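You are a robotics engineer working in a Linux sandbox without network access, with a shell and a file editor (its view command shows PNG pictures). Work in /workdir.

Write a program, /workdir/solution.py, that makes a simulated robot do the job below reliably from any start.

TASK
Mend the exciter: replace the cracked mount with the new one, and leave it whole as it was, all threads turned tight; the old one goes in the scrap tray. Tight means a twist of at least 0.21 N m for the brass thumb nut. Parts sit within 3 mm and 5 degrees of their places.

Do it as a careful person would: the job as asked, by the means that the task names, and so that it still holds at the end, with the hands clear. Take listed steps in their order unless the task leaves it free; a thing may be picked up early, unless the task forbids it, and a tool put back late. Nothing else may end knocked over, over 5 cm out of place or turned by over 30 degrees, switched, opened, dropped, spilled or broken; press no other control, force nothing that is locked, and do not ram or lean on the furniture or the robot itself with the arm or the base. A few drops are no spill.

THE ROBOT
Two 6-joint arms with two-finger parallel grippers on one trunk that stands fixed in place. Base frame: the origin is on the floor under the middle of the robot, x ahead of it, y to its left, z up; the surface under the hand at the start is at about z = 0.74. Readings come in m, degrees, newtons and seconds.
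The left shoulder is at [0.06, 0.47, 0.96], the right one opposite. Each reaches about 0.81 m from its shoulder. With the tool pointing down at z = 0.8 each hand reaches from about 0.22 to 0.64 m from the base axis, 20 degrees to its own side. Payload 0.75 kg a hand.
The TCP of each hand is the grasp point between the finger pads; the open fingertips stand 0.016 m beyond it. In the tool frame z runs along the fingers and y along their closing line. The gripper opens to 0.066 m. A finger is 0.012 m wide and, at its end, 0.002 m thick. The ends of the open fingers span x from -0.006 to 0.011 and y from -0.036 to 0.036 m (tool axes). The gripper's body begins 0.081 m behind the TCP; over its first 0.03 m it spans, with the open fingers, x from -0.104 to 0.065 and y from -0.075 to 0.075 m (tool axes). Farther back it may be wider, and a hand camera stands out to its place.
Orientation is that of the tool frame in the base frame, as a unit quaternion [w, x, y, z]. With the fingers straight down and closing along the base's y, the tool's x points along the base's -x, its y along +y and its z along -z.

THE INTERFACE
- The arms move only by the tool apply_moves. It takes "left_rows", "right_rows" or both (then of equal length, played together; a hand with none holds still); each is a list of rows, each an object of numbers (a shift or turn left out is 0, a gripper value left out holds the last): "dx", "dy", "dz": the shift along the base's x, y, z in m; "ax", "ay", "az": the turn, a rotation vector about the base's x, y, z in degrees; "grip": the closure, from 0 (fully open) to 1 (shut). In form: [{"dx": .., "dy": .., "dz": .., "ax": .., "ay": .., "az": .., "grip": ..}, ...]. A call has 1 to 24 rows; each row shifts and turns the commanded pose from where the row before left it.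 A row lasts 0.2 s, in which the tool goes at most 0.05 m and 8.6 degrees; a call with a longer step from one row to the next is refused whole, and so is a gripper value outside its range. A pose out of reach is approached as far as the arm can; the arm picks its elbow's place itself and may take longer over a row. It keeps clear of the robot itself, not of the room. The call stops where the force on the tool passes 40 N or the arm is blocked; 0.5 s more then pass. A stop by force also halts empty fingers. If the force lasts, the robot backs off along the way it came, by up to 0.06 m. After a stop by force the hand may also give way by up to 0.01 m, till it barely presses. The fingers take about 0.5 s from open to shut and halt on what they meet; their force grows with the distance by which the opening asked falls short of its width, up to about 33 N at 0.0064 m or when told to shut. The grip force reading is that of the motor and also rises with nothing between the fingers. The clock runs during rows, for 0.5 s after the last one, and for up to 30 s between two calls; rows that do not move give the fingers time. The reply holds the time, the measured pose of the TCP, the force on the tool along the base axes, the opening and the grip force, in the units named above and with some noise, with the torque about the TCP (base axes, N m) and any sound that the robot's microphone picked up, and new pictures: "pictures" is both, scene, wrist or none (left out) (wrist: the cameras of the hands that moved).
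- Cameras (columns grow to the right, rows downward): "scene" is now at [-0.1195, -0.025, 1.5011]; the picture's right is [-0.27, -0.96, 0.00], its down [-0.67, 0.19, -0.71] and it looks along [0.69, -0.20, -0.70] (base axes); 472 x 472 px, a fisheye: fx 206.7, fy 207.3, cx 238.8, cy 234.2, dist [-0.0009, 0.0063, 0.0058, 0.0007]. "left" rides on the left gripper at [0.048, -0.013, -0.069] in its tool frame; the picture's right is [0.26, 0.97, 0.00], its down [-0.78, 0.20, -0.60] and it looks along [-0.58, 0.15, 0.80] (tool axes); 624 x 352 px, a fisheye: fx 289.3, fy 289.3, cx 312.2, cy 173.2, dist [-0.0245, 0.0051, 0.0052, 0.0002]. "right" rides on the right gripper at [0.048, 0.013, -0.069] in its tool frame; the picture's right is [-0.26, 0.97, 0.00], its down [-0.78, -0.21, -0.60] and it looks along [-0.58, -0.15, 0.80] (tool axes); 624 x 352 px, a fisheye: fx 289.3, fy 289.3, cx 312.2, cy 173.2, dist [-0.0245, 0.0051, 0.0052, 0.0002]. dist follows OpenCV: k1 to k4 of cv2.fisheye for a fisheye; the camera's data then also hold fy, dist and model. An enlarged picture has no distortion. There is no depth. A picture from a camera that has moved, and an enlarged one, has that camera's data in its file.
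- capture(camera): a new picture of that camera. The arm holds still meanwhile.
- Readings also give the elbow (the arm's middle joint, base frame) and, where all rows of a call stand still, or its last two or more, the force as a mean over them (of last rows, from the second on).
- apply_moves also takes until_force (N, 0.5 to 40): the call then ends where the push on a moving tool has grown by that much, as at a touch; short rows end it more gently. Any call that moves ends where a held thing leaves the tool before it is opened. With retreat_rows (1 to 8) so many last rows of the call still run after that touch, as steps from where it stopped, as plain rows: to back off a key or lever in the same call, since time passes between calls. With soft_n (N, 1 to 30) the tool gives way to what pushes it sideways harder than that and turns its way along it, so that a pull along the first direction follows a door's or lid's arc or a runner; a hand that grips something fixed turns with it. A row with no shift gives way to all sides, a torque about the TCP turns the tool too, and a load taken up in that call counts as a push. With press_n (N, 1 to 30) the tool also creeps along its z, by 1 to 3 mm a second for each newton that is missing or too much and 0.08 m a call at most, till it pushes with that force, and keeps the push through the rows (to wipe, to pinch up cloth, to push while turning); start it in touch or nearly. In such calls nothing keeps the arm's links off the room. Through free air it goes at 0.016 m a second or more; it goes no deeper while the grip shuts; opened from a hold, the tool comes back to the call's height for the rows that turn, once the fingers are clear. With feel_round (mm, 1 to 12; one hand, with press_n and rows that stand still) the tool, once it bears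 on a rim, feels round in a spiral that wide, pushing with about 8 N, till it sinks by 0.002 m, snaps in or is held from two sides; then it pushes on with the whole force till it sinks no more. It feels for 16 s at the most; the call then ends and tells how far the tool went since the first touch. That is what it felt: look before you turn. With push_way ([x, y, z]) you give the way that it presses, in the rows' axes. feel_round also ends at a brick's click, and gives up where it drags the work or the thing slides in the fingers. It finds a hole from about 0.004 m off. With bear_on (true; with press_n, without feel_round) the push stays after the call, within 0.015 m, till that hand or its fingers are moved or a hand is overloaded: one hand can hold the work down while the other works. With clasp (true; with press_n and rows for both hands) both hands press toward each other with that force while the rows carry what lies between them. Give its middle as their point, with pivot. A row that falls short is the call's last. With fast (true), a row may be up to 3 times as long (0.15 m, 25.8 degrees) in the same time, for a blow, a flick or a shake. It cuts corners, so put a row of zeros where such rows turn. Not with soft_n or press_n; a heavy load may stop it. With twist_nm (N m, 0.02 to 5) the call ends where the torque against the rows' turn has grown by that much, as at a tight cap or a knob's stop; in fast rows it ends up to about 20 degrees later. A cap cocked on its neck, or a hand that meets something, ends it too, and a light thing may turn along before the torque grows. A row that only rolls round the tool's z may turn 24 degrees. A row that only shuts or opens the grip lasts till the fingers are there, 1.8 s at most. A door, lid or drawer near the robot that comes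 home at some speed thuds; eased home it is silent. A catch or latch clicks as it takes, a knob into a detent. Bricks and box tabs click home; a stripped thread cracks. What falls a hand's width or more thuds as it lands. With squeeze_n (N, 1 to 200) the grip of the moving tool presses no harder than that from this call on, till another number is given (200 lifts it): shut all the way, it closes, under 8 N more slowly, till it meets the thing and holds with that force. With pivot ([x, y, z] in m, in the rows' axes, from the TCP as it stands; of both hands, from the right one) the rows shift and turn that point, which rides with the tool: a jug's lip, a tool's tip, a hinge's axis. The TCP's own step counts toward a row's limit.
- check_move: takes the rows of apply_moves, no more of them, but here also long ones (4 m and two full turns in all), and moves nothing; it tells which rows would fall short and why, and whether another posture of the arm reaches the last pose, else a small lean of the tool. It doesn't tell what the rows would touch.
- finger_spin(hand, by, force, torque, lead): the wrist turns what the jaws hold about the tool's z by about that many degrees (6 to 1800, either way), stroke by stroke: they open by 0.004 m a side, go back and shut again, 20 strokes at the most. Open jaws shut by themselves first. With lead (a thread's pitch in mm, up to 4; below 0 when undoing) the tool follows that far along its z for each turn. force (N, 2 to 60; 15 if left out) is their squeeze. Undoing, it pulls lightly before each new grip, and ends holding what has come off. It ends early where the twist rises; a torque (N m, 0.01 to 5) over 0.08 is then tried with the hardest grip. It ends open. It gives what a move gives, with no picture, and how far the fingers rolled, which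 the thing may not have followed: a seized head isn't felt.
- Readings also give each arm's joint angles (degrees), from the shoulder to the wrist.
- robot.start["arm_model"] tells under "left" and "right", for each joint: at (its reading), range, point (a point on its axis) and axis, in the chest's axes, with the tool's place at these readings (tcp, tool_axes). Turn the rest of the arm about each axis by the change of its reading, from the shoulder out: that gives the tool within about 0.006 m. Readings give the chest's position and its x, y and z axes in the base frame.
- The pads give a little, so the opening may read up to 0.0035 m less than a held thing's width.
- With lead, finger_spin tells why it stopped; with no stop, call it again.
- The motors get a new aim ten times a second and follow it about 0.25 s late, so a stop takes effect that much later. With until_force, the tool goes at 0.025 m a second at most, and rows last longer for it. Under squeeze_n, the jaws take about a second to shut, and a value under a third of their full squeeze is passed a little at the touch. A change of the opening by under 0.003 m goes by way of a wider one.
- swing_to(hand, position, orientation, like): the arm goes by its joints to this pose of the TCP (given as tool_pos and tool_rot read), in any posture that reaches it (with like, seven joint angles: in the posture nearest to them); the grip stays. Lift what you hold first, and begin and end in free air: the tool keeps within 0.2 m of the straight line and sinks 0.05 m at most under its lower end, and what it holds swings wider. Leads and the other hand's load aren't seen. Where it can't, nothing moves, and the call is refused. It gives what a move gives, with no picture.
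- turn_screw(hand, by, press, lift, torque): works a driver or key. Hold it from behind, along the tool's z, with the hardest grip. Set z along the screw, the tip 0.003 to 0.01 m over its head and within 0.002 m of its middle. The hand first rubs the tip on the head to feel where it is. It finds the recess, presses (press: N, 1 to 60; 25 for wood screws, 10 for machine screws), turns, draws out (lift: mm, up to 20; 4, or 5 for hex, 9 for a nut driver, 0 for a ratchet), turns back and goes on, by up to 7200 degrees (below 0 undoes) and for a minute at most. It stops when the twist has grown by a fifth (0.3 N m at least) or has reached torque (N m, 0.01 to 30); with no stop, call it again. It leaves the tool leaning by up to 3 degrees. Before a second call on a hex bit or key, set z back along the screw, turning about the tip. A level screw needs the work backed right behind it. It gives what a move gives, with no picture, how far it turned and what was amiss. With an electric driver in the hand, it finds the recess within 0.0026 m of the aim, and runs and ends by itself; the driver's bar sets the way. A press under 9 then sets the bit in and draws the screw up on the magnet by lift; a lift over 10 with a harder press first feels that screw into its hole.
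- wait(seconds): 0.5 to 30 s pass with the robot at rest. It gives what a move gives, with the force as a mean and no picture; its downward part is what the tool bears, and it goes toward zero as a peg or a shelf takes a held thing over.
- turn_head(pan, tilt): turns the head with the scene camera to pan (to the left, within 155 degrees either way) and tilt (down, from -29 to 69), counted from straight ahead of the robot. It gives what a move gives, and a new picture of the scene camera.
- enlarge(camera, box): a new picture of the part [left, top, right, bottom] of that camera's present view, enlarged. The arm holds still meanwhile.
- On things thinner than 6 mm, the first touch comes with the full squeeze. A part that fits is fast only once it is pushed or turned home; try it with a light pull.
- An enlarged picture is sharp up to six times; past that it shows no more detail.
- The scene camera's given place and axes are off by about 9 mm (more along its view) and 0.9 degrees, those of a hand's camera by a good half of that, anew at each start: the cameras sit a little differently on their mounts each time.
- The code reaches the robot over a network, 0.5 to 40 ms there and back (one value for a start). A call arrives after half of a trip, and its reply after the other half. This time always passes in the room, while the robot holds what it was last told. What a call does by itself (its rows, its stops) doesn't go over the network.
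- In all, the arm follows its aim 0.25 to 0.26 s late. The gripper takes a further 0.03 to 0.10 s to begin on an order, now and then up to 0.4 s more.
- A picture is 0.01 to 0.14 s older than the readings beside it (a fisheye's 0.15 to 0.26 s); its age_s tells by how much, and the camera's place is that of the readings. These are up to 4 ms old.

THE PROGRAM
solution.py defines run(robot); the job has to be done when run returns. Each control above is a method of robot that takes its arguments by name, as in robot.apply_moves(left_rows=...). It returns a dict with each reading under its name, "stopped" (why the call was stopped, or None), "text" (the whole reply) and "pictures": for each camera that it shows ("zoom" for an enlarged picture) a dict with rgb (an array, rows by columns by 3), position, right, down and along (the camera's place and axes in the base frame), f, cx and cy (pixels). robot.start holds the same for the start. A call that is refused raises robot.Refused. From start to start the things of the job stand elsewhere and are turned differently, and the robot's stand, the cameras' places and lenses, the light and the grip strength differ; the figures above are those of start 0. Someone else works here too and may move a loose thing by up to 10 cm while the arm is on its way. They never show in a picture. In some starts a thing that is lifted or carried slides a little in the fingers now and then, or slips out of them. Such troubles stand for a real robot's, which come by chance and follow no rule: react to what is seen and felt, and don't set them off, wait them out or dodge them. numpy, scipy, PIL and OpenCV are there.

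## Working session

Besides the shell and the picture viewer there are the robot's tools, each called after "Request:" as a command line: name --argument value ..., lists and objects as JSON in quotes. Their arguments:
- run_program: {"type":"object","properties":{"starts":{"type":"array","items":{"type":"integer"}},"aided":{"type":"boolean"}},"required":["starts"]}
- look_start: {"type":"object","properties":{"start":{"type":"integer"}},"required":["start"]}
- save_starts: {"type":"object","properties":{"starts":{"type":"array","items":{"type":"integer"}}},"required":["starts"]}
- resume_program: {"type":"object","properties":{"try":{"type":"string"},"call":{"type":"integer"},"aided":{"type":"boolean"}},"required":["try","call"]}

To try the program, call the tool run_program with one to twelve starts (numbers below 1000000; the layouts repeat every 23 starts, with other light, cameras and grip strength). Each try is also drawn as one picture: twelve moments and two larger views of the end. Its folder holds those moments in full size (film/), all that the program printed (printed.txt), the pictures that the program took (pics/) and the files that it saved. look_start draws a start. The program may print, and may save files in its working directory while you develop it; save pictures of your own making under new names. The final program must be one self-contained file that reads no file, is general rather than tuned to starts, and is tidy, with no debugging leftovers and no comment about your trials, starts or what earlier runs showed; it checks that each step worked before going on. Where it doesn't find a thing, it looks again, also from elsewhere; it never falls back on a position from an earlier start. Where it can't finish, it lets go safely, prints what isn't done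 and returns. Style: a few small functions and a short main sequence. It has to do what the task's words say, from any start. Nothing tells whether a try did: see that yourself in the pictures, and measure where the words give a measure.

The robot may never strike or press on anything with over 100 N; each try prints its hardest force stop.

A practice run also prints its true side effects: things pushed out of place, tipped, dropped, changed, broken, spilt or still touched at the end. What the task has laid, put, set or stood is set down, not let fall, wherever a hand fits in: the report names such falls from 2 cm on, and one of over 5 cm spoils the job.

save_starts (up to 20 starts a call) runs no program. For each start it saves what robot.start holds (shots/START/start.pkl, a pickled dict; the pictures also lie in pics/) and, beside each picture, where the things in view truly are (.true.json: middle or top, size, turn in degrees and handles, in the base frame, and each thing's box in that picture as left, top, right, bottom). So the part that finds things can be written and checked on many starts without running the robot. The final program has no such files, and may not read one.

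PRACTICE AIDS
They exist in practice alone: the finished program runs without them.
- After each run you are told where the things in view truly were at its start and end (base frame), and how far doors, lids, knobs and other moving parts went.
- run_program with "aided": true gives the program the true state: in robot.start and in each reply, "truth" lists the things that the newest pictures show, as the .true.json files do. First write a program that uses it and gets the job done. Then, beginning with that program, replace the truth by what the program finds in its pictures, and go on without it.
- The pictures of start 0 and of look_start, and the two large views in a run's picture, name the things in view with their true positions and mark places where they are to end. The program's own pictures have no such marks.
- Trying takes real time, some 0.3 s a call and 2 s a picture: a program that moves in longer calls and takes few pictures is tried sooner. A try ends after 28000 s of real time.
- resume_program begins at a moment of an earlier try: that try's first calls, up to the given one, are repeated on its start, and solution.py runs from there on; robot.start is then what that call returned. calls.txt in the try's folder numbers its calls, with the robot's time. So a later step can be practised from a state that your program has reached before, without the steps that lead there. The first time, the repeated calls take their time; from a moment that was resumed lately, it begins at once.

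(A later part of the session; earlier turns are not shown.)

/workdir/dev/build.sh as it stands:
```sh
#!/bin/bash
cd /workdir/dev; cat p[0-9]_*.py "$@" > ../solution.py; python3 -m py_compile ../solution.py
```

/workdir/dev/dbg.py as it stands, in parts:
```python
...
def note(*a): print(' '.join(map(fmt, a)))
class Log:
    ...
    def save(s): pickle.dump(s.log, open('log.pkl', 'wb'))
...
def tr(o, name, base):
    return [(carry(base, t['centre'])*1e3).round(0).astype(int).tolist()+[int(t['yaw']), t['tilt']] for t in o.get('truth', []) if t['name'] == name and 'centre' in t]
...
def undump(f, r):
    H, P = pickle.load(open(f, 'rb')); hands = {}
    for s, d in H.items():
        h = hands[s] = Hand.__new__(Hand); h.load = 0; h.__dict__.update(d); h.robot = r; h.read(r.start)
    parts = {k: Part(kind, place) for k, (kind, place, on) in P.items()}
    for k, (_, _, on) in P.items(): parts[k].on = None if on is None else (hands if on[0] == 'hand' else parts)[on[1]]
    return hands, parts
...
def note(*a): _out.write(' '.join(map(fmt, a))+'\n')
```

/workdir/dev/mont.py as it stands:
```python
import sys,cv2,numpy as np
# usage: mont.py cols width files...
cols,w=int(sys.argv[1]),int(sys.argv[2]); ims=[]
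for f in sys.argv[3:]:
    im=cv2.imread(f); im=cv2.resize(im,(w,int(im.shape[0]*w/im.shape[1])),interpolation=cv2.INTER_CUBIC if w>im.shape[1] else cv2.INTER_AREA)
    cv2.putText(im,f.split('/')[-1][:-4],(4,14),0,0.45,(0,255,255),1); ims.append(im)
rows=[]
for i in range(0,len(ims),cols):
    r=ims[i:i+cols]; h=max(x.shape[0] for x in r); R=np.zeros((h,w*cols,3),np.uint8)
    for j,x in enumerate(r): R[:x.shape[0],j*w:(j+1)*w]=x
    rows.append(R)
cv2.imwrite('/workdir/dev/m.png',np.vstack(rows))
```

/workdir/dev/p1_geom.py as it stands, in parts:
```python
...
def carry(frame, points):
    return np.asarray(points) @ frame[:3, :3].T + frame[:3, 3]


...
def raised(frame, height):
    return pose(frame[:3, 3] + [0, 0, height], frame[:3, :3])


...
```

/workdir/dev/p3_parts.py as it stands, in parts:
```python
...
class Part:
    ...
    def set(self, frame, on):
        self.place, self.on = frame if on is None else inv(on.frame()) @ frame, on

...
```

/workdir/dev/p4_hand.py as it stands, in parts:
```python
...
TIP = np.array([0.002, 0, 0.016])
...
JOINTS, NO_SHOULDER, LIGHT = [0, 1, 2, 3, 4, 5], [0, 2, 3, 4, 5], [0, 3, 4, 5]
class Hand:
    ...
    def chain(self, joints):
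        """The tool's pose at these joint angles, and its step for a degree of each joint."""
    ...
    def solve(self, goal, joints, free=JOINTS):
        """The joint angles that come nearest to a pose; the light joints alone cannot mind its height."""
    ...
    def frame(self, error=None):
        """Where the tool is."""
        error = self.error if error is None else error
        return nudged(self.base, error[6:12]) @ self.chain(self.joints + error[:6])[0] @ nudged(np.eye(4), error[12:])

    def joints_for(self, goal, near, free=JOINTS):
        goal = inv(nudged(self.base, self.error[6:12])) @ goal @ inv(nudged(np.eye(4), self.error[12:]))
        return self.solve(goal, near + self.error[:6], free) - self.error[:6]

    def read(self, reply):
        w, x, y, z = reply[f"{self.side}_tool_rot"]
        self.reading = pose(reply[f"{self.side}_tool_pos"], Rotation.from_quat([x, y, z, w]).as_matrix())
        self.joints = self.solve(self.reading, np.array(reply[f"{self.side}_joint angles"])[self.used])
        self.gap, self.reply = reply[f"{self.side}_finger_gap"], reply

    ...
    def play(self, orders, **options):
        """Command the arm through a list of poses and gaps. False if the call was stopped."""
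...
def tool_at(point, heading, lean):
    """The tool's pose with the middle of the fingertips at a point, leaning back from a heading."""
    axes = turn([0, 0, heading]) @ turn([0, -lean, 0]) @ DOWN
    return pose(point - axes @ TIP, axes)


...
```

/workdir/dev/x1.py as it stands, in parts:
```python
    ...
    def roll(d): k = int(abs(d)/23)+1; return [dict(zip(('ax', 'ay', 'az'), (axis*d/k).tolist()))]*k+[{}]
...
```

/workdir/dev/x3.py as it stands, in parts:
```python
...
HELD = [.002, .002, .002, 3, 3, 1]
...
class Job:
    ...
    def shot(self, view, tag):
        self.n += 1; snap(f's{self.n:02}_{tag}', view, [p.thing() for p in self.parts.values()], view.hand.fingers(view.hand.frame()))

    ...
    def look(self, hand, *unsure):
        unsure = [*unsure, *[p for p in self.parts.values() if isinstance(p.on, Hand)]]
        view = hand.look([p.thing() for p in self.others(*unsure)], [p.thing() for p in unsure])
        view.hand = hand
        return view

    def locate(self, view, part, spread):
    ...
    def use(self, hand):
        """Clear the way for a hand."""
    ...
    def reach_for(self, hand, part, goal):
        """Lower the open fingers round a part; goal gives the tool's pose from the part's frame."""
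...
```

View /workdir/runs/022_start11/film.png

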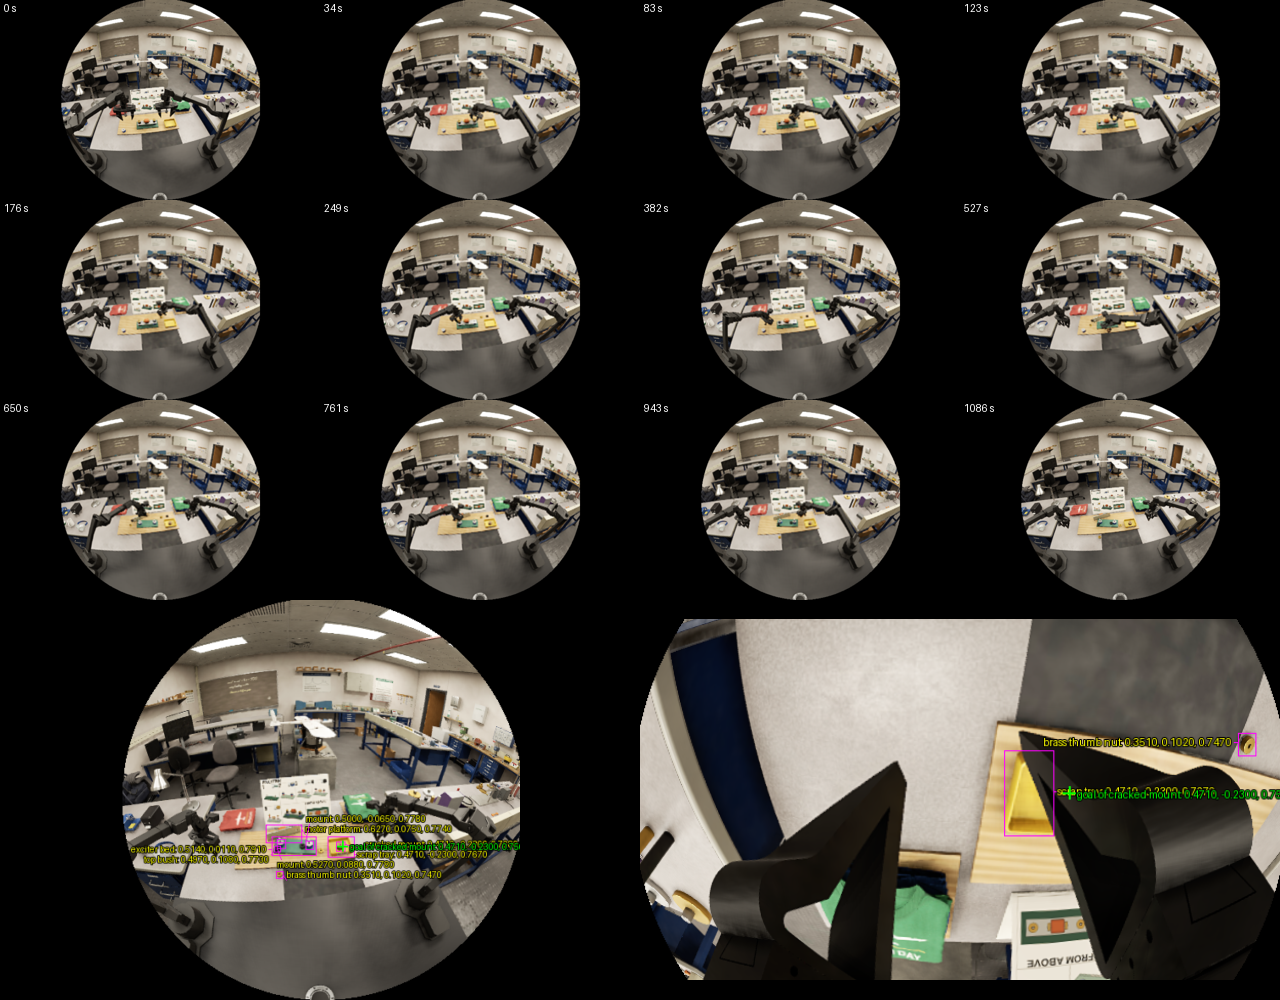

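```bash
cd /workdir/dev; cat > e16.py <<'E'
def jt(h, tag):
    o = h.reply; J = h.chain(h.joints)[1]; W = np.r_[o[h.side+'_contact_force'], o[h.side+'_ft_torque']]
    tau = -(np.degrees(J[:3]).T@W[:3]+J[3:].T@W[3:]); aim = h.solve(h.order, h.joints)
    note(tag, 'q', ' '.join('%.2f' % x for x in h.joints), '| lag', ' '.join('%.2f' % x for x in aim-h.joints), '| tau', ' '.join('%.2f' % x for x in tau), 'z %.1f' % (carry(h.frame(), TIP)[2]*1e3), o['stopped'] or '')
def swing(h, q):
    h.order = h.chain(q)[0]; like = np.zeros(7); like[h.used] = q
    h.read(h.robot.swing_to(hand=h.side, position=h.order[:3, 3].tolist(), like=like.tolist(), orientation=np.roll(Rotation.from_matrix(h.order[:3, :3]).as_quat(), 1).tolist()))
def run(robot):
    r = Log(robot); hands, P = undump('/workdir/runs/020_start11/bare.pkl', r); J = Job(hands, P); h = hands['left']; part = P['platform']
    try:
        J.use(h); J.reach_for(h, part, lambda: tool_at(carry(part.frame(), [0, 0, .024]), -90.4, 30))
        jt(h, 'open'); h.play([0, h.order, h.order], squeeze_n=200); jt(h, 'shut')
        start = h.frame(); q0 = h.joints.copy(); part.set(part.frame(), h); lag = h.solve(h.order, h.joints)-h.joints; lag[1] = -2
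        lag[2] = -1.2
        for dz in (.01, .02, .03, .04, .05, .06, .07, .08):
            q = h.joints_for(raised(start, dz), q0, NO_SHOULDER); h.play([h.chain(q+lag)[0]]*2); jt(h, 'elbow %.0f' % (dz*1e3)); note('   ', tr(h.reply, 'motor platform', h.base))
        h.read(r.wait(seconds=1)); jt(h, 'wait')
        view = J.look(h); J.locate(view, part, HELD); J.shot(view, 'held')
        for e in (-3, -4, -5, -6, -7, -8, -9):
            lag[1] = e; ok = h.play([h.chain(q+lag)[0]]*3); jt(h, 'sh %.0f' % e)
            if not ok: break
        for e in (-6, -8, -10, -12):
            lag[1] = e; swing(h, q+lag); jt(h, 'swing %.0f' % e)
        for e in (-8, -6, -4, -2, -1, 0, 1):
            lag[1] = e; swing(h, q+lag); jt(h, 'swing %.0f' % e)
        for e in (0.5, 1, 1.5, 2, 2.5, 3, 3.5, 4):
            lag[2] = -1.2+e; lag[1] = -2; swing(h, q+lag); jt(h, 'elbow down %.1f' % e)
    except Exception as e:
        import traceback; print(traceback.format_exc()[-300:])
    finally:
        r.save()
E
./build.sh dbg.py x3.py e16.py
```

```text
(no output)
```

Request:
resume_program --try "020_start11" --call 225 --aided true

```text
start 11: the program ran to its end; ended at 478 s after 44 calls; force stops 5, the hardest at 40 N; side effects: ex motor is still touched; picture: runs/023_start11/film.png
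truly, at the start (base frame, m): exciter bed middle [0.495, 0.015, 0.791], turned -90.0 degrees; motor platform middle [0.495, 0.015, 0.817], turned -90.0 degrees; mount middle [0.436, 0.271, 0.764], turned 131.0 degrees; top bush middle [0.495, 0.093, 0.805], turned -90.0 degrees; mount middle [0.495, -0.063, 0.778], turned -90.0 degrees; top bush middle [0.495, -0.063, 0.805], turned -90.0 degrees; brass thumb nut middle [0.495, 0.093, 0.82], turned -90.0 degrees; brass thumb nut middle [0.495, -0.063, 0.82], turned -90.0 degrees; cracked mount middle [0.495, 0.093, 0.778], turned -90.0 degrees; scrap tray top [0.47, -0.23, 0.756], turned -90.0 degrees; scrap tray middle [0.47, -0.23, 0.767], turned -90.0 degrees; exciter repair board middle [0.53, 0.015, 0.746], turned -90.0 degrees
truly, at the end (base frame, m): exciter bed middle [0.498, 0.013, 0.791], turned -91.0 degrees; motor platform middle [0.49, 0.02, 0.86], turned -93.0 degrees; mount middle [0.436, 0.271, 0.764], turned 131.0 degrees; mount middle [0.497, -0.064, 0.778], turned -91.0 degrees; top bush middle [0.585, -0.225, 0.759], turned -108.0 degrees; cracked mount middle [0.5, 0.091, 0.778], turned -91.0 degrees; scrap tray top [0.47, -0.23, 0.756], turned -90.0 degrees; exciter repair board middle [0.53, 0.015, 0.746], turned -90.0 degrees; scrap tray middle [0.47, -0.23, 0.767], turned -90.0 degrees; exciter leaflet middle [0.789, -0.023, 0.873], turned -88.0 degrees
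```

```bash
cd /workdir/runs/023_start11; grep -v '^   mv' notes.txt | cut -c1-230
```

```text
look left [0.3 -0.1 -0.6 1.1 0.3 0.5] 0.66
  locate bed [0.0 0.0 0.0 -0.0 -0.0 0.0] -> [-0.6 0.3 -0.0] 0.81
look left [0.6 0.5 -0.2 0.1 0.2 0.4] 0.65
  locate bed [0.0 0.2 0.1 0.0 -0.0 0.0] -> [-0.5 0.5 0.1] 0.66
   settle 0 [-0.6 -0.8 -37.4 -0.1 0.5 -0.3]
   settle 1 [-0.6 0.6 -1.5 0.1 -0.1 0.1]
at l tip [-0.1 0.3 63.3] z [-0.4 -28.7] F [-9.4 6.7 -1.8] Tz 0.10 gap 56.20 0.10 q6 -66 t 445.5 
open q 38.05 53.73 52.88 30.04 57.60 -66.08 | lag 0.00 -1.86 -0.44 0.30 -0.05 0.09 | tau -1.20 -2.37 -3.36 0.33 -2.03 0.01 z 63.6 
shut q 38.09 53.68 52.89 30.02 57.61 -66.02 | lag -0.04 -1.82 -0.45 0.33 -0.06 0.03 | tau -1.14 -0.20 -1.03 -0.11 -0.83 -0.05 z 64.0 
elbow 10 q 38.06 53.72 50.52 29.26 60.33 -64.33 | lag -0.07 -2.03 -0.93 0.53 -0.09 -0.59 | tau -1.83 -5.81 -6.64 0.65 -3.69 -0.13 z 74.9 
    [[5, -2, 77, -91, 1]]
elbow 20 q 38.04 53.66 49.06 28.84 62.34 -63.83 | lag -0.10 -1.97 -1.53 0.45 0.43 -0.04 | tau -1.69 -5.69 -5.85 0.79 -3.05 0.01 z 82.4 
    [[4, -2, 84, -92, 2]]
elbow 30 q 38.03 53.55 46.34 28.20 65.42 -62.10 | lag -0.12 -1.86 -0.83 0.63 -0.27 -0.76 | tau -1.74 -6.01 -6.89 0.72 -4.00 -0.20 z 97.0 
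    [[4, -3, 99, -92, 3]]
elbow 40 q 38.01 53.66 45.08 27.91 66.69 -61.63 | lag -0.11 -1.98 -1.58 0.50 0.71 -0.27 | tau -1.09 -5.34 -5.14 0.70 -2.59 -0.04 z 102.1 
    [[5, -3, 104, -92, 3]]
elbow 50 q 38.00 53.73 42.22 27.45 69.81 -60.85 | lag -0.10 -2.05 -0.70 0.59 -0.31 -0.09 | tau -1.23 -5.70 -6.01 0.82 -3.53 0.00 z 115.9 
    [[4, -3, 118, -92, 3]]
elbow 60 q 37.97 53.66 40.82 27.19 71.24 -60.13 | lag -0.07 -1.98 -1.26 0.52 0.26 0.11 | tau -1.51 -6.17 -6.04 0.74 -3.38 -0.02 z 123.8 
    [[5, -3, 126, -92, 3]]
elbow 70 q 37.99 53.54 39.31 26.91 72.79 -59.29 | lag -0.08 -1.85 -1.69 0.49 0.58 0.18 | tau -1.49 -6.37 -5.99 0.75 -3.30 -0.00 z 132.7 
    [[5, -3, 135, -92, 3]]
elbow 80 q 37.98 53.53 37.18 26.75 74.72 -58.32 | lag -0.04 -1.85 -1.50 0.39 0.41 0.08 | tau -1.05 -6.14 -5.86 0.84 -3.39 0.01 z 144.0 
    [[5, -3, 146, -92, 3]]
wait q 37.97 53.47 37.24 26.77 74.62 -58.35 | lag -0.04 -1.78 -1.55 0.36 0.50 0.11 | tau -1.06 -5.33 -5.18 0.67 -3.04 -0.02 z 144.5 
look left [0.3 0.0 -0.4 0.1 -0.1 -0.4] 0.89
  locate platform [0.2 -0.6 1.2 -0.3 0.7 -0.2] -> [-0.9 1.0 120.0] 0.70
sh -3 q 37.97 53.27 36.57 26.62 75.19 -58.16 | lag -0.04 -2.58 -0.88 0.52 -0.07 -0.08 | tau -1.52 -5.96 -5.25 0.59 -2.79 0.01 z 149.9 
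sh -4 q 37.94 53.32 36.68 26.68 75.07 -58.35 | lag -0.01 -3.64 -0.99 0.46 0.05 0.11 | tau 2.54 -2.93 1.66 0.62 3.95 -0.05 z 148.9 
sh -5 q 37.97 53.40 36.20 26.48 75.53 -58.17 | lag -0.04 -4.72 -0.51 0.66 -0.41 -0.07 | tau 0.18 -6.46 -3.05 0.85 0.36 0.01 z 150.2 
sh -6 q 37.94 53.24 35.97 26.56 75.47 -58.22 | lag -0.01 -5.55 -0.28 0.57 -0.35 -0.01 | tau 1.98 -4.49 1.35 0.67 4.61 -0.02 z 153.6 
STOPPED stopped in row 3 (left hand): the force on the tool passed its limit at 40 N (the readings are from after the stop); the commanded pose is now the measured one
sh -7 q 37.99 53.06 36.43 26.33 75.29 -58.33 | lag 0.00 0.00 -0.00 -0.00 0.00 0.00 | tau -0.94 -4.20 -4.84 0.58 -3.40 0.00 z 152.5 stopped in row 3 (left hand): the force on the tool passed its limit at 40 N (the readings are from
swing -6 q 37.93 53.12 35.81 26.55 75.76 -58.27 | lag 0.01 -5.44 -0.13 0.58 -0.64 0.03 | tau 0.72 -6.80 -2.70 1.03 1.01 0.01 z 155.6 
swing -8 q 37.99 53.10 36.41 26.31 75.23 -58.18 | lag -0.06 -7.42 -0.72 0.83 -0.11 -0.06 | tau -0.21 -2.57 -2.21 0.28 -1.17 -0.06 z 152.2 stopped (left hand): the force on the tool passed its limit at 40 N (the readings are from a
swing -10 q 38.03 53.07 36.37 26.16 75.36 -58.07 | lag -0.10 -9.39 -0.69 0.98 -0.23 -0.16 | tau -1.01 -3.97 -4.37 0.45 -2.92 -0.01 z 152.4 stopped (left hand): the force on the tool passed its limit at 40 N (the readings are from 
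swing -12 q 37.93 53.21 36.49 26.43 75.37 -58.43 | lag -0.00 -11.52 -0.80 0.71 -0.24 0.20 | tau -0.08 -0.24 1.00 -0.19 1.40 -0.06 z 150.6 stopped (left hand): the force on the tool passed its limit at 40 N (the readings are from a
swing -8 q 37.98 53.26 36.56 26.39 75.31 -58.26 | lag -0.04 -7.58 -0.87 0.75 -0.19 0.02 | tau 0.12 -0.41 1.16 -0.14 1.69 -0.02 z 149.6 stopped (left hand): the force on the tool passed its limit at 40 N (the readings are from afte
swing -6 q 37.96 53.19 36.48 26.51 75.37 -58.25 | lag -0.02 -5.51 -0.79 0.62 -0.25 0.01 | tau 0.59 -7.05 -2.19 1.08 1.77 0.00 z 151.0 
swing -4 q 37.96 53.12 35.98 26.56 75.60 -58.31 | lag -0.03 -3.44 -0.29 0.57 -0.47 0.08 | tau 0.46 -5.35 -3.15 0.89 -0.51 0.01 z 154.7 
swing -2 q 37.96 53.04 36.66 26.57 75.09 -58.24 | lag -0.03 -1.36 -0.98 0.56 0.04 0.00 | tau -1.73 -5.31 -5.89 0.64 -4.00 0.01 z 151.8 
swing -1 q 37.97 53.86 35.83 26.52 75.68 -58.08 | lag -0.04 -1.18 -0.14 0.61 -0.56 -0.16 | tau -0.27 -1.48 -1.29 0.07 -0.81 -0.04 z 147.5 
swing 0 q 37.99 54.53 36.36 26.49 75.24 -58.35 | lag -0.06 -0.85 -0.67 0.65 -0.11 0.12 | tau 0.25 -0.19 0.42 0.14 0.56 0.02 z 137.2 
swing 1 q 37.99 55.76 36.51 26.54 75.19 -58.36 | lag -0.05 -1.08 -0.82 0.60 -0.06 0.12 | tau -2.44 -5.30 -6.61 0.60 -4.98 0.02 z 123.1 
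elbow down 0.5 q 37.97 55.91 36.82 26.54 75.23 -57.96 | lag -0.04 -4.22 -0.63 0.59 -0.11 -0.28 | tau 0.01 -5.93 -3.10 0.78 -0.05 -0.00 z 119.6 
elbow down 1.0 q 37.96 55.96 37.86 26.55 74.69 -58.27 | lag -0.03 -4.28 -1.17 0.58 0.44 0.03 | tau 3.48 -1.61 4.49 0.52 6.52 -0.03 z 113.2 
elbow down 1.5 q 37.96 56.02 38.12 26.66 74.64 -58.38 | lag -0.02 -4.33 -0.93 0.48 0.48 0.14 | tau 2.35 -2.78 2.69 0.40 5.15 0.02 z 111.2 
elbow down 2.0 q 37.96 55.84 38.28 26.64 75.11 -58.17 | lag -0.03 -4.16 -0.59 0.50 0.02 -0.07 | tau 2.55 -1.71 3.66 0.39 5.57 0.01 z 111.9 
elbow down 2.5 q 37.96 55.69 38.55 26.65 75.00 -58.22 | lag -0.03 -4.01 -0.36 0.48 0.13 -0.01 | tau 1.74 -2.20 2.18 0.39 4.17 0.01 z 112.0 
elbow down 3.0 q 38.01 55.63 38.63 26.52 75.38 -57.99 | lag -0.07 -3.94 0.06 0.61 -0.26 -0.25 | tau 1.00 -3.97 -0.25 0.47 2.31 0.00 z 111.8 
elbow down 3.5 q 37.99 55.47 38.92 26.52 75.38 -58.03 | lag -0.06 -3.78 0.27 0.62 -0.26 -0.21 | tau 2.10 -1.58 2.55 0.30 4.27 -0.03 z 111.8 
elbow down 4.0 q 37.97 55.28 39.93 26.62 75.07 -58.17 | lag -0.04 -3.60 -0.25 0.52 0.05 -0.07 | tau 2.09 -0.76 3.54 0.13 4.72 -0.01 z 108.2 
```

```bash
cd /workdir/runs/022_start11; tail -n +76 notes.txt | grep -v '^   mv' | sed "s/\['stops so far[^]]*\]//" | cut -c1-170 | grep -v '^   settle' | awk '/stroke/{n++; if(n%4) next} {print}' | head -190
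```

```text
down l tip [-80.3 -9.8 11.2] z [17.3 -7.9] F [0.7 -1.4 11.0] Tz 0.16 gap 39.10 12.60 q6 40 t 507.9 
  part [1.1 -0.2 0.0] 0.21
look left [-0.2 -0.2 -0.4 0.0 -0.0 -0.2] 0.57
  locate mount [-0.7 0.8 -0.1 0.0 -0.0 0.1] -> [-79.5 -9.4 -0.1] 0.85
PLAN mount [-25.0 -245.0 4.0] 0.00 1.04 right 20 23.22 15.34
look right [0.6 0.4 0.2 -0.2 0.3 -0.2] 0.48
  locate mount [0.3 -0.3 -0.1 -0.0 -0.0 -0.0] -> [-79.2 -9.7 -0.1] 0.87
look right [-0.8 -0.5 1.2 -0.0 0.4 -0.2] 0.50
  locate mount [-0.1 -0.3 0.0 -0.0 -0.0 -0.0] -> [-79.3 -10.0 -0.1] 0.84
at r tip [-80.4 -10.5 11.8] z [17.9 7.6] F [5.4 9.2 -2.2] Tz -0.02 gap 54.10 0.10 q6 43 t 534.1 
shut r tip [-81.3 -12.4 10.5] z [17.6 7.2] F [-3.7 -7.6 0.4] Tz 0.06 gap 39.00 12.20 q6 43 t 536.0 
lift 0.0 r tip [-81.2 -11.8 25.0] z [17.6 7.2] F [1.6 3.4 -6.8] Tz 0.10 gap 38.90 15.60 q6 43 t 537.8 
lift r tip [-81.9 -13.0 31.2] z [17.0 6.3] F [-5.2 -8.4 -2.4] Tz 0.01 gap 38.90 15.80 q6 42 t 539.3 
look right [-0.0 0.2 0.8 -0.0 0.3 -0.0] 0.52
  locate mount [0.2 -1.7 0.2 -0.8 -0.1 -0.1] -> [-79.8 -12.2 21.3] 0.88
  inhand [-5.3 -0.5 26.4 1.3 -19.5 5.5]
look right [-1.0 0.4 0.4 0.0 0.1 0.2] 0.49
  locate mount [0.0 -0.0 0.1 -0.1 -0.0 -0.1] -> [-25.3 -245.3 24.6] 0.88
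down r tip [-26.7 -245.5 15.0] z [18.5 5.6] F [-4.7 -2.2 11.0] Tz -0.12 gap 38.90 16.20 q6 29 t 553.5 
  part [0.7 0.0 0.6] 0.20
look right [0.2 0.2 -0.3 -0.1 -0.1 0.1] 0.57
  locate mount [-0.3 0.1 -0.0 -0.0 -0.0 -0.1] -> [-24.7 -244.8 4.0] 0.89
CHECKPOINT scrapped calls 74 t 558.60
look left [2.4 0.4 3.0 -0.2 -0.7 0.1] 0.57
  locate mount [-2.6 0.7 -0.2 -0.0 -0.0 0.0] -> [-61.6 256.7 -0.2] 0.87
look left [-0.7 0.7 0.7 -0.1 -0.0 -0.1] 0.58
  locate mount [-0.1 -0.2 0.0 -0.0 -0.0 0.0] -> [-61.8 256.5 -0.1] 0.83
at l tip [-62.1 255.9 14.1] z [13.2 -7.2] F [-2.1 0.3 4.8] Tz -0.04 gap 54.00 0.00 q6 -5 t 576.4 
shut l tip [-61.8 256.6 13.4] z [13.1 -7.2] F [-4.0 2.6 5.6] Tz 0.02 gap 36.10 16.30 q6 -5 t 579.0 
lift 0.0 l tip [-62.8 257.1 26.0] z [12.9 -7.2] F [-0.6 0.3 -8.2] Tz 0.06 gap 36.10 16.10 q6 -5 t 580.8 
lift l tip [-63.5 256.9 32.4] z [10.5 -6.1] F [-5.5 2.6 -3.3] Tz 0.00 gap 36.10 15.70 q6 -4 t 582.3 
look left [0.2 -0.3 0.3 0.0 0.1 -0.2] 0.70
  locate mount [0.8 0.2 -0.3 0.2 -1.0 -0.0] -> [-63.2 257.1 18.9] 0.75
  inhand [-1.8 0.9 29.9 -4.4 -13.8 -27.1]
look left [-1.2 0.0 -0.6 -0.2 -0.1 0.1] 0.59
  locate bed [0.6 -0.6 -0.1 -0.0 0.0 -0.4] -> [0.6 -0.2 -0.1] 0.82
  locate mount [0.0 0.0 0.0 -0.0 -0.1 -0.1] -> [-1.5 78.8 99.8] 0.86
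look left [0.1 0.1 -0.4 -0.1 0.0 0.0] 0.60
  locate bed [0.0 -0.1 -0.1 -0.0 0.0 -0.1] -> [0.6 -0.2 -0.2] 0.75
  locate mount [0.0 0.0 0.0 -0.0 -0.0 -0.1] -> [1.7 77.0 85.6] 0.87
aimed l tip [0.0 77.7 97.5] z [9.8 -10.1] F [9.0 -7.7 -0.1] Tz 0.00 gap 36.10 15.90 q6 -4 t 598.7 
  part [-0.6 -0.1 4.9] [0.3 0.0] -13.66
try l tip [-0.3 77.8 82.6] z [9.8 -10.2] F [2.5 -2.0 2.7] Tz -0.05 gap 36.10 16.20 q6 -4 t 600.6 
  part [-1.1 -0.1 -10.0] [0.2 0.2] -13.44
seated l tip [1.5 77.3 28.5] z [10.1 -10.2] F [1.9 -2.2 13.3] Tz 0.03 gap 36.10 16.30 q6 -4 t 604.0 
  part [0.7 -0.5 -64.1] [0.0 0.2] -13.30
look left [0.1 0.1 -0.9 -0.1 0.1 -0.2] 0.52
  locate bed [1.1 -0.2 -0.1 -0.0 -0.0 0.6] -> [1.7 -0.4 -0.3] 0.80
  locate mount [0.3 -0.1 0.6 -0.5 -0.9 0.0] -> [2.1 77.5 14.4] 0.95
CHECKPOINT mounted calls 103 t 608.70
look left [3.5 0.6 0.4 0.1 0.7 0.0] 0.73
  locate platform [1.0 -0.2 0.0 0.0 0.0 -0.3] -> [22.0 39.6 0.0] 0.13
look left [0.2 0.6 -0.3 -0.0 0.4 0.2] 0.72
  locate platform [-2.8 -5.7 0.0 0.0 -0.0 -0.1] -> [18.1 34.1 0.0] 0.05
at l tip [21.1 40.2 23.7] z [2.1 -28.5] F [1.6 -2.7 2.8] Tz -0.14 gap 56.20 0.10 q6 -71 t 625.7 
shut l tip [17.7 37.1 21.9] z [1.8 -28.6] F [2.6 -4.1 3.3] Tz -0.12 gap 0.00 23.80 q6 -71 t 627.2 
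lift 3.0 l tip [24.1 32.0 56.9] z [3.1 -29.7] F [2.5 -2.1 -6.0] Tz 0.10 gap 0.00 23.80 q6 -70 t 629.2 
lift l tip [21.6 35.1 47.4] z [3.8 -29.3] F [15.4 -10.2 -5.7] Tz -0.13 gap 0.00 23.50 q6 -70 t 631.1 
weigh l tip [23.1 32.9 104.4] z [3.7 -29.7] F [-2.8 0.2 -4.0] Tz 0.09 gap 0.00 23.60 q6 -66 t 633.4 
weigh l tip [21.4 34.5 65.7] z [2.9 -29.4] F [-14.7 9.3 1.8] Tz 0.10 gap 0.00 23.40 q6 -69 t 635.7 
weigh l tip [24.3 33.2 101.7] z [3.8 -29.7] F [1.5 -1.0 -6.5] Tz 0.14 gap 0.00 23.10 q6 -66 t 637.9 
weigh l tip [22.8 33.3 67.3] z [3.4 -29.6] F [-6.9 3.9 1.7] Tz 0.09 gap 0.00 23.60 q6 -69 t 640.2 
look left [-0.8 0.8 0.0 -0.0 -0.2 -0.2] 0.35
  locate platform [6.1 0.9 5.0 3.5 8.2 -0.4] -> [32.7 36.4 50.4] 0.14
  inhand [-3.3 3.4 37.0 -23.8 -23.3 -87.8]
look left [-0.2 0.4 0.4 -0.1 -0.1 -0.1] 0.62
  locate bed [2.5 0.0 -0.0 0.0 0.0 0.2] -> [4.2 -0.4 -0.3] 0.41
  locate platform [-7.5 1.1 -0.2 -0.8 -3.1 0.8] -> [-3.2 -2.6 113.7] 0.19
look left [-0.4 0.4 -0.3 0.0 -0.0 -0.1] 0.66
  locate bed [0.2 2.5 -0.0 0.0 -0.0 -0.2] -> [4.4 2.0 -0.3] 0.39
  locate platform [-5.2 -1.0 -3.0 0.9 -8.1 0.4] -> [1.0 -3.0 91.8] 0.19
aimed l tip [0.1 -2.5 117.1] z [-0.0 -28.8] F [-7.0 4.8 -3.4] Tz 0.11 gap 0.00 23.70 q6 -62 t 654.8 
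  part [-0.4 0.4 16.4] [-0.1 0.2] 0.03
try l tip [1.9 -4.4 96.5] z [0.0 -29.1] F [3.2 -2.5 3.8] Tz -0.14 gap 0.00 22.90 q6 -64 t 657.4 
  part [1.5 -1.7 -4.2] [-0.3 0.5] -0.21
seated l tip [1.1 -4.4 60.0] z [-0.1 -29.0] F [0.8 -1.2 3.2] Tz -0.13 gap 0.00 23.30 q6 -66 t 660.1 
  part [0.6 -1.7 -40.7] [-0.3 0.4] -0.52
look left [-0.5 1.1 -0.9 -0.1 -0.0 0.0] 0.64
  locate bed [5.1 -1.8 0.0 -0.0 -0.0 -3.4] -> [9.4 -2.2 -0.3] 0.22
  locate platform [0.5 -0.1 -2.6 0.3 0.2 0.1] -> [4.6 -0.5 35.1] 0.12
CHECKPOINT platform calls 134 t 665.90
look left [-2.4 0.1 -1.7 0.2 0.2 -0.3] 0.41
  locate bush [-0.1 2.2 -0.1 -0.0 -0.0 -0.0] -> [72.2 171.8 -0.2] 0.95
look left [2.3 0.4 -0.7 -0.0 -0.5 -0.5] 0.50
  locate bush [2.5 0.5 -0.2 -0.0 0.0 -0.0] -> [74.7 172.3 -0.3] 0.95
at l tip [75.3 172.8 3.8] z [13.2 -7.2] F [4.9 -2.5 1.3] Tz 0.00 gap 43.70 0.10 q6 -2 t 687.5 
shut l tip [74.4 172.0 3.5] z [13.2 -7.2] F [3.8 -1.2 1.2] Tz 0.01 gap 29.30 13.10 q6 -2 t 689.5 
lift 0.0 l tip [72.3 172.9 12.8] z [12.6 -7.1] F [4.2 -1.6 -6.6] Tz -0.01 gap 29.30 12.50 q6 -2 t 691.2 
lift l tip [72.3 173.1 17.6] z [12.5 -6.9] F [0.8 -1.2 -7.1] Tz 0.01 gap 29.30 12.40 q6 -2 t 692.9 
look left [-0.3 -0.8 -0.4 -0.1 0.2 -0.2] 0.47
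  locate bush [0.0 -0.4 0.2 -0.7 -0.1 0.0] -> [72.4 172.2 14.0] 0.78
  inhand [-1.7 1.0 19.7 -4.5 -14.4 -40.3]
look left [-0.7 0.8 1.2 0.1 0.1 0.1] 0.36
  locate bed [7.0 -1.1 -0.0 0.0 0.0 -3.5] -> [11.3 -1.5 -0.3] 0.24
  locate bush [0.1 -0.0 -0.0 -0.2 -0.4 0.0] -> [2.1 78.6 98.5] 0.90
look left [-1.1 1.5 1.0 0.2 0.0 0.1] 0.36
  locate bed [3.5 -1.0 0.0 0.0 -0.0 -3.0] -> [7.7 -1.4 -0.3] 0.23
  locate bush [0.0 -0.0 -0.0 -0.0 -0.0 0.0] -> [1.4 79.0 77.8] 0.88
aimed l tip [2.6 77.4 82.0] z [11.0 -8.8] F [-0.5 -0.6 -0.3] Tz 0.00 gap 29.20 12.50 q6 -1 t 707.1 
  part [-0.7 -0.3 -0.4] [0.3 0.0] -0.47
try l tip [3.6 76.3 80.1] z [12.4 -9.8] F [4.2 -4.2 10.4] Tz 0.05 gap 29.10 13.10 q6 -1 t 708.8 
  part [0.4 -1.6 -2.3] [-1.1 1.1] -0.06
try l tip [3.9 76.2 80.2] z [12.7 -10.0] F [-8.1 5.2 2.5] Tz -0.02 gap 29.10 12.30 q6 -1 t 712.1 
  part [0.7 -1.7 -2.2] [-1.4 1.3] -0.20
try l tip [1.5 77.9 76.9] z [12.3 -9.8] F [-11.0 8.5 -0.6] Tz 0.00 gap 29.00 12.90 q6 -1 t 715.5 
  part [-1.8 0.0 -5.5] [-1.0 1.1] -0.33
seated l tip [2.3 77.3 46.9] z [11.0 -8.9] F [-11.2 8.0 8.8] Tz -0.01 gap 28.40 15.50 q6 -1 t 717.8 
  part [-1.1 -0.5 -35.4] [0.3 0.2] -0.30
look left [-0.9 2.8 0.9 0.1 0.2 0.1] 0.37
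  locate bed [-1.9 6.1 0.0 -0.0 0.0 0.1] -> [2.3 5.7 -0.3] 0.20
  locate bush [-0.2 0.9 -3.6 -0.2 -0.0 -0.0] -> [3.6 78.5 42.1] 0.07
CHECKPOINT bushl calls 167 t 722.90
look left [-0.8 0.8 0.8 0.1 -0.1 -0.3] 0.47
  locate nut [5.3 2.3 -0.0 -0.0 0.0 -0.0] -> [4.8 184.6 -0.1] 0.77
look left [-0.9 -1.0 1.5 -0.1 0.2 -0.0] 0.51
  locate nut [0.1 -0.6 -0.1 -0.0 -0.0 0.0] -> [4.9 184.0 -0.2] 0.85
at l tip [4.4 184.7 5.8] z [12.1 -7.3] F [-5.7 4.7 -1.5] Tz 0.02 gap 44.30 0.00 q6 -2 t 740.2 
shut l tip [3.9 183.1 6.6] z [11.9 -7.6] F [-7.2 3.3 -0.1] Tz -0.02 gap 27.30 12.70 q6 -3 t 742.3 
lift 0.0 l tip [4.0 183.9 20.2] z [11.7 -7.4] F [-0.3 1.1 -7.2] Tz 0.01 gap 27.30 13.40 q6 -3 t 744.1 
lift l tip [3.6 183.6 26.8] z [10.4 -6.6] F [-7.1 3.9 -1.2] Tz 0.01 gap 27.30 13.30 q6 -2 t 745.6 
look left [-0.5 -0.7 0.4 0.0 0.2 0.0] 0.54
  locate nut [0.3 -1.0 -0.1 0.4 -0.3 -0.0] -> [4.6 182.9 20.5] 0.90
  inhand [-2.2 1.4 23.0 -5.6 -13.4 -40.6]
look left [0.7 0.6 -0.2 0.1 0.1 0.2] 0.33
  locate bed [-0.8 -0.9 -0.0 0.0 -0.0 0.1] -> [3.5 -1.4 -0.3] 0.15
  locate nut [-0.0 -0.3 -0.2 -0.8 0.5 -0.1] -> [3.1 77.4 98.7] 0.87
look left [0.9 0.7 -0.3 0.1 0.1 0.3] 0.34
  locate bed [-1.5 4.8 0.0 -0.0 0.0 0.2] -> [2.7 4.3 -0.3] 0.17
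  locate nut [0.0 0.0 0.0 -0.1 0.1 -0.1] -> [3.6 77.9 85.0] 0.87
aimed l tip [2.3 78.4 92.0] z [10.7 -9.0] F [3.3 -2.1 3.4] Tz 0.00 gap 27.30 12.70 q6 -2 t 758.4 
  part [-0.1 0.3 6.3] [0.2 0.2] -0.40
try l tip [3.8 78.4 80.0] z [11.2 -8.9] F [1.9 -1.1 9.1] Tz 0.00 gap 27.30 12.50 q6 -1 t 761.0 
  part [1.4 0.3 -5.6] [-0.2 0.2] 0.23
seated l tip [3.9 77.8 79.0] z [12.2 -9.8] F [5.2 -4.6 8.7] Tz 0.11 gap 27.30 13.40 q6 -1 t 762.5 
  part [1.5 -0.4 -6.6] [-1.2 1.1] -0.02
look left [0.1 -3.2 -0.7 0.1 -0.2 0.2] 0.37
  locate bed [-1.1 4.2 -0.0 -0.0 -0.0 0.2] -> [3.2 3.8 -0.3] 0.15
  locate nut [-0.9 -0.1 -4.2 0.0 -0.1 0.0] -> [2.9 77.4 64.0] 0.02
CHECKPOINT nutl calls 194 t 767.30
look left [0.1 1.2 -0.8 0.1 -0.2 0.1] 0.31
  locate bed [-1.0 4.6 0.0 -0.0 -0.0 0.5] -> [3.2 4.1 -0.3] 0.18
look left [0.7 2.2 0.1 0.2 0.1 0.2] 0.30
  locate bed [4.0 -2.8 0.0 0.0 0.0 -1.7] -> [8.3 -3.2 -0.3] 0.16
at l tip [3.3 78.9 71.4] z [4.5 -3.8] F [2.5 -2.0 4.2] Tz 0.05 gap 44.40 0.10 q6 -2 t 778.6 
  stroke l tip [3.0 82.0 69.5] z [4.7 -3.3] F [-3.3 1.6 -1.6] Tz -0.02 gap 0.00 18.80 q6 -51 t 804.3 
look left [-0.9 1.1 -1.0 0.1 -0.3 0.2] 0.34
  locate bed [-5.0 6.3 0.1 -0.0 0.0 -1.8] -> [-0.8 5.8 -0.2] 0.16
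  locate nut [-0.1 0.0 -3.5 -0.0 -0.0 -0.0] -> [3.7 77.6 64.7] 0.12
spun l tip [1.2 80.3 70.6] z [4.4 -3.4] F [-6.6 5.9 -2.4] Tz -0.03 gap 40.20 0.00 q6 -2 t 812.5 
tight0 l tip [3.0 77.8 71.0] z [4.8 -4.0] F [4.3 -3.8 -0.3] Tz -0.04 gap 0.30 25.60 q6 14 t 816.3 
tight1 l tip [3.3 78.4 70.6] z [4.9 -4.1] F [3.6 -3.2 -0.8] Tz 0.03 gap 0.30 25.90 q6 -16 t 820.9 
tight0 l tip [3.0 77.4 70.6] z [4.9 -4.1] F [0.5 -0.9 -1.9] Tz 0.00 gap 0.00 25.20 q6 13 t 823.5 
tight1 l tip [2.6 78.4 71.1] z [4.8 -4.2] F [3.3 -3.0 -1.5] Tz -0.02 gap 0.00 25.70 q6 -17 t 828.1 
tight0 l tip [3.6 77.2 71.3] z [5.1 -4.3] F [2.3 -1.6 -2.2] Tz -0.03 gap 0.10 25.60 q6 14 t 830.5 
tight1 l tip [2.3 78.3 71.1] z [4.7 -4.2] F [-1.9 1.4 -1.3] Tz 0.03 gap 0.10 25.70 q6 -17 t 835.0 
tight0 l tip [3.3 77.2 71.7] z [5.0 -4.4] F [-3.5 2.7 -1.9] Tz 0.00 gap 0.00 26.50 q6 13 t 837.8 
tight1 l tip [2.6 78.9 71.2] z [4.9 -4.1] F [3.9 -3.2 0.2] Tz 0.00 gap 0.00 25.40 q6 -16 t 842.3 
tight0 l tip [3.3 76.8 71.5] z [5.0 -4.5] F [1.5 -1.5 -1.5] Tz 0.01 gap 0.00 25.80 q6 13 t 845.0 
tight1 l tip [4.0 78.3 73.4] z [5.2 -4.3] F [2.7 -1.7 -1.2] Tz 0.02 gap 0.00 26.10 q6 -17 t 849.6 
tight0 l tip [1.8 79.2 72.0] z [4.7 -4.0] F [-2.5 3.3 -2.7] Tz 0.03 gap 0.00 25.80 q6 13 t 854.1 
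tight1 l tip [1.0 79.6 71.8] z [4.5 -4.0] F [0.3 0.3 -1.6] Tz 0.00 gap 0.00 25.70 q6 -17 t 858.6 
CHECKPOINT tightl calls 239 t 863.00
look right [0.2 0.6 -0.0 0.2 -0.1 0.1] 0.63
  locate bush [0.4 0.0 0.0 0.0 -0.0 -0.0] -> [90.4 -239.2 -0.2] 0.95
look right [0.0 -0.2 0.1 0.1 -0.0 0.1] 0.65
  locate bush [0.0 0.1 0.0 -0.0 -0.0 0.0] -> [90.5 -239.2 -0.1] 0.90
at r tip [89.6 -239.8 7.1] z [13.3 6.1] F [-1.5 -0.2 -1.9] Tz -0.05 gap 43.70 0.00 q6 2 t 882.8 
shut r tip [89.0 -240.3 7.0] z [13.2 6.0] F [5.3 2.5 0.0] Tz -0.02 gap 29.50 12.90 q6 2 t 884.7 
lift 0.0 r tip [88.8 -240.3 22.9] z [13.1 5.9] F [2.7 1.6 -7.0] Tz 0.01 gap 29.50 13.00 q6 2 t 886.5 
lift r tip [88.2 -241.1 26.2] z [12.3 5.5] F [-6.8 -4.3 -2.7] Tz 0.02 gap 29.50 13.20 q6 2 t 887.8 
look right [-0.5 -0.3 -0.1 0.1 -0.1 0.0] 0.63
  locate bush [0.6 -0.4 0.6 -0.1 -0.2 0.0] -> [89.8 -240.6 19.8] 0.69
  inhand [-2.8 -2.4 22.6 5.5 -13.7 42.9]
look right [0.6 1.2 -0.1 0.1 -0.1 -0.2] 0.35
  locate bed [-7.1 -2.1 -0.0 0.0 -0.0 -1.2] -> [-2.9 -2.5 -0.4] 0.19
  locate bush [-0.0 -0.0 -0.0 -0.0 -0.2 -0.0] -> [4.3 -78.6 101.6] 0.78
look right [0.7 1.4 -0.3 0.1 -0.0 -0.1] 0.35
  locate bed [-7.8 -2.6 -0.0 -0.0 -0.0 -2.1] -> [-3.6 -3.0 -0.3] 0.18
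  locate bush [-0.0 -0.0 0.0 -0.1 0.0 0.0] -> [4.1 -78.5 86.7] 0.75
aimed r tip [2.5 -79.7 93.2] z [10.2 9.8] F [1.2 1.0 3.7] Tz 0.03 gap 28.70 16.20 q6 1 t 901.2 
  part [-0.2 -0.0 8.0] [0.2 0.2] -0.14
try r tip [4.1 -78.2 85.6] z [10.6 10.2] F [1.1 0.1 14.9] Tz -0.03 gap 28.70 15.10 q6 1 t 904.1 
  part [1.5 1.5 0.5] [-0.1 -0.3] -0.76
try r tip [5.9 -76.5 85.1] z [11.0 10.6] F [8.5 7.9 13.6] Tz -0.06 gap 28.70 15.90 q6 2 t 907.4 
  part [3.3 3.2 -0.0] [-0.5 -0.9] -0.88
try r tip [6.9 -75.8 83.0] z [11.3 10.6] F [11.7 11.4 12.3] Tz -0.02 gap 27.80 12.90 q6 2 t 910.7 
  part [4.3 3.9 -2.2] [-0.7 -0.8] -0.92
try r tip [6.8 -76.6 80.7] z [11.4 10.6] F [14.4 13.3 10.5] Tz -0.02 gap 27.00 14.40 q6 1 t 914.0 
  part [4.2 3.2 -4.5] [-0.9 -0.7] -0.46
seated r tip [9.5 -74.2 79.6] z [12.5 11.7] F [-8.6 -7.7 22.7] Tz -0.08 gap 27.10 15.30 q6 1 t 916.4 
```

```bash
cd /workdir/runs/022_start11; python ../../dev/mont.py 2 700 s20_aim.png s21_on.png s24_aim.png s25_on.png s34_aim.png s35_on.png;  tail -n +76 notes.txt | grep -v '^   mv' | sed "s/\['stops so far[^]]*\]//" | cut -c1-170 | grep -v '^   settle' | awk '/stroke/{n++; if(n%4) next} {print}' | tail -n +191 | grep -v tight | head -40
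```

```text
  part [7.0 5.6 -5.5] [-2.1 -1.9] -0.59
look right [0.2 1.2 -0.2 -0.0 0.0 -0.2] 0.33
  locate bed [-4.1 -5.2 -0.0 -0.0 -0.0 1.1] -> [0.1 -5.6 -0.3] 0.15
  locate bush [-0.3 0.1 -0.7 0.0 0.0 -0.0] -> [4.1 -78.4 45.0] 0.18
CHECKPOINT bushr calls 269 t 922.20
look right [-2.2 2.4 2.9 0.2 0.2 0.2] 0.36
  locate nut [-0.6 -0.4 -0.0 0.0 -0.0 -0.0] -> [80.1 -168.9 -0.0] 0.86
look right [-1.0 1.1 -0.0 0.2 -0.1 0.1] 0.40
  locate nut [0.6 0.4 0.0 0.0 -0.0 0.0] -> [80.8 -168.5 -0.0] 0.88
at r tip [80.1 -168.8 6.0] z [12.5 7.7] F [3.9 3.2 -2.1] Tz 0.00 gap 44.30 0.10 q6 2 t 937.9 
shut r tip [79.8 -169.0 5.9] z [12.5 7.7] F [10.5 7.2 0.5] Tz 0.03 gap 29.40 12.40 q6 2 t 939.9 
lift 0.0 r tip [79.7 -169.3 20.3] z [12.5 7.6] F [3.6 1.6 -6.6] Tz 0.03 gap 29.40 12.20 q6 2 t 941.6 
lift r tip [79.7 -168.7 27.0] z [11.9 7.4] F [-8.5 -6.5 -3.6] Tz 0.05 gap 29.40 12.50 q6 2 t 943.2 
look right [-0.7 1.3 0.3 0.1 0.0 0.0] 0.34
  locate nut [-0.2 -0.4 0.4 -0.7 0.4 -0.0] -> [80.6 -168.5 21.6] 0.82
  inhand [-2.0 -1.7 21.6 6.3 -14.6 42.4]
look right [2.2 2.3 -0.2 0.3 0.3 0.1] 0.28
  locate bed [3.9 -1.9 0.1 -0.0 0.0 0.9] -> [8.1 -2.3 -0.2] 0.19
  locate nut [0.1 0.2 -0.3 1.0 -0.5 -0.0] -> [4.1 -78.7 101.2] 0.89
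look right [2.2 1.9 -0.3 0.2 0.3 0.1] 0.29
  locate bed [-7.5 -8.8 -0.1 0.0 -0.0 -1.5] -> [-3.3 -9.2 -0.4] 0.16
  locate nut [0.1 0.0 -0.1 -0.0 -0.1 -0.0] -> [4.1 -77.8 87.1] 0.88
aimed r tip [3.2 -78.2 93.0] z [10.5 9.9] F [-10.7 -10.4 -0.2] Tz -0.02 gap 29.40 12.50 q6 2 t 955.8 
  part [-0.1 0.6 8.4] [0.0 -0.1] -0.39
try r tip [5.2 -76.8 84.1] z [11.0 10.6] F [1.1 1.5 10.8] Tz 0.00 gap 29.40 12.60 q6 1 t 958.5 
  part [2.0 2.1 -0.5] [-0.6 -0.7] -0.02
try r tip [3.7 -78.1 70.9] z [10.2 9.9] F [0.6 -0.9 4.5] Tz 0.00 gap 25.50 12.50 q6 1 t 961.9 
  part [0.3 0.7 -13.7] [0.3 -0.0] 0.04
seated r tip [3.5 -78.5 70.9] z [10.3 9.7] F [6.5 5.7 0.2] Tz -0.02 gap 25.40 12.70 q6 1 t 963.0 
  part [0.1 0.3 -13.7] [0.2 0.2] 0.12
look right [3.3 1.4 0.2 0.2 0.5 0.1] 0.33
  locate bed [-6.9 -6.9 -0.1 0.0 -0.0 -0.7] -> [-2.7 -7.3 -0.4] 0.15
  locate nut [-0.9 -0.6 -5.3 0.2 -0.2 -0.0] -> [3.4 -79.0 62.9] 0.10
CHECKPOINT nutr calls 297 t 968.80
look right [0.5 0.3 -0.3 0.1 -0.1 -0.1] 0.31
  locate bed [-6.4 -7.2 -0.0 0.0 -0.0 -0.6] -> [-2.2 -7.6 -0.3] 0.15
look right [0.7 -0.4 -0.2 0.1 -0.1 0.0] 0.29
  locate bed [-9.6 -8.7 -0.0 0.0 -0.0 0.4] -> [-5.4 -9.2 -0.3] 0.17
at r tip [3.9 -79.7 71.1] z [8.9 7.8] F [9.2 8.6 1.9] Tz -0.03 gap 44.40 0.10 q6 2 t 981.8 
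  stroke r tip [12.1 -80.2 72.6] z [9.6 8.5] F [2.3 -3.4 -0.1] Tz 0.07 gap 8.60 17.30 q6 51 t 1000.2 
```

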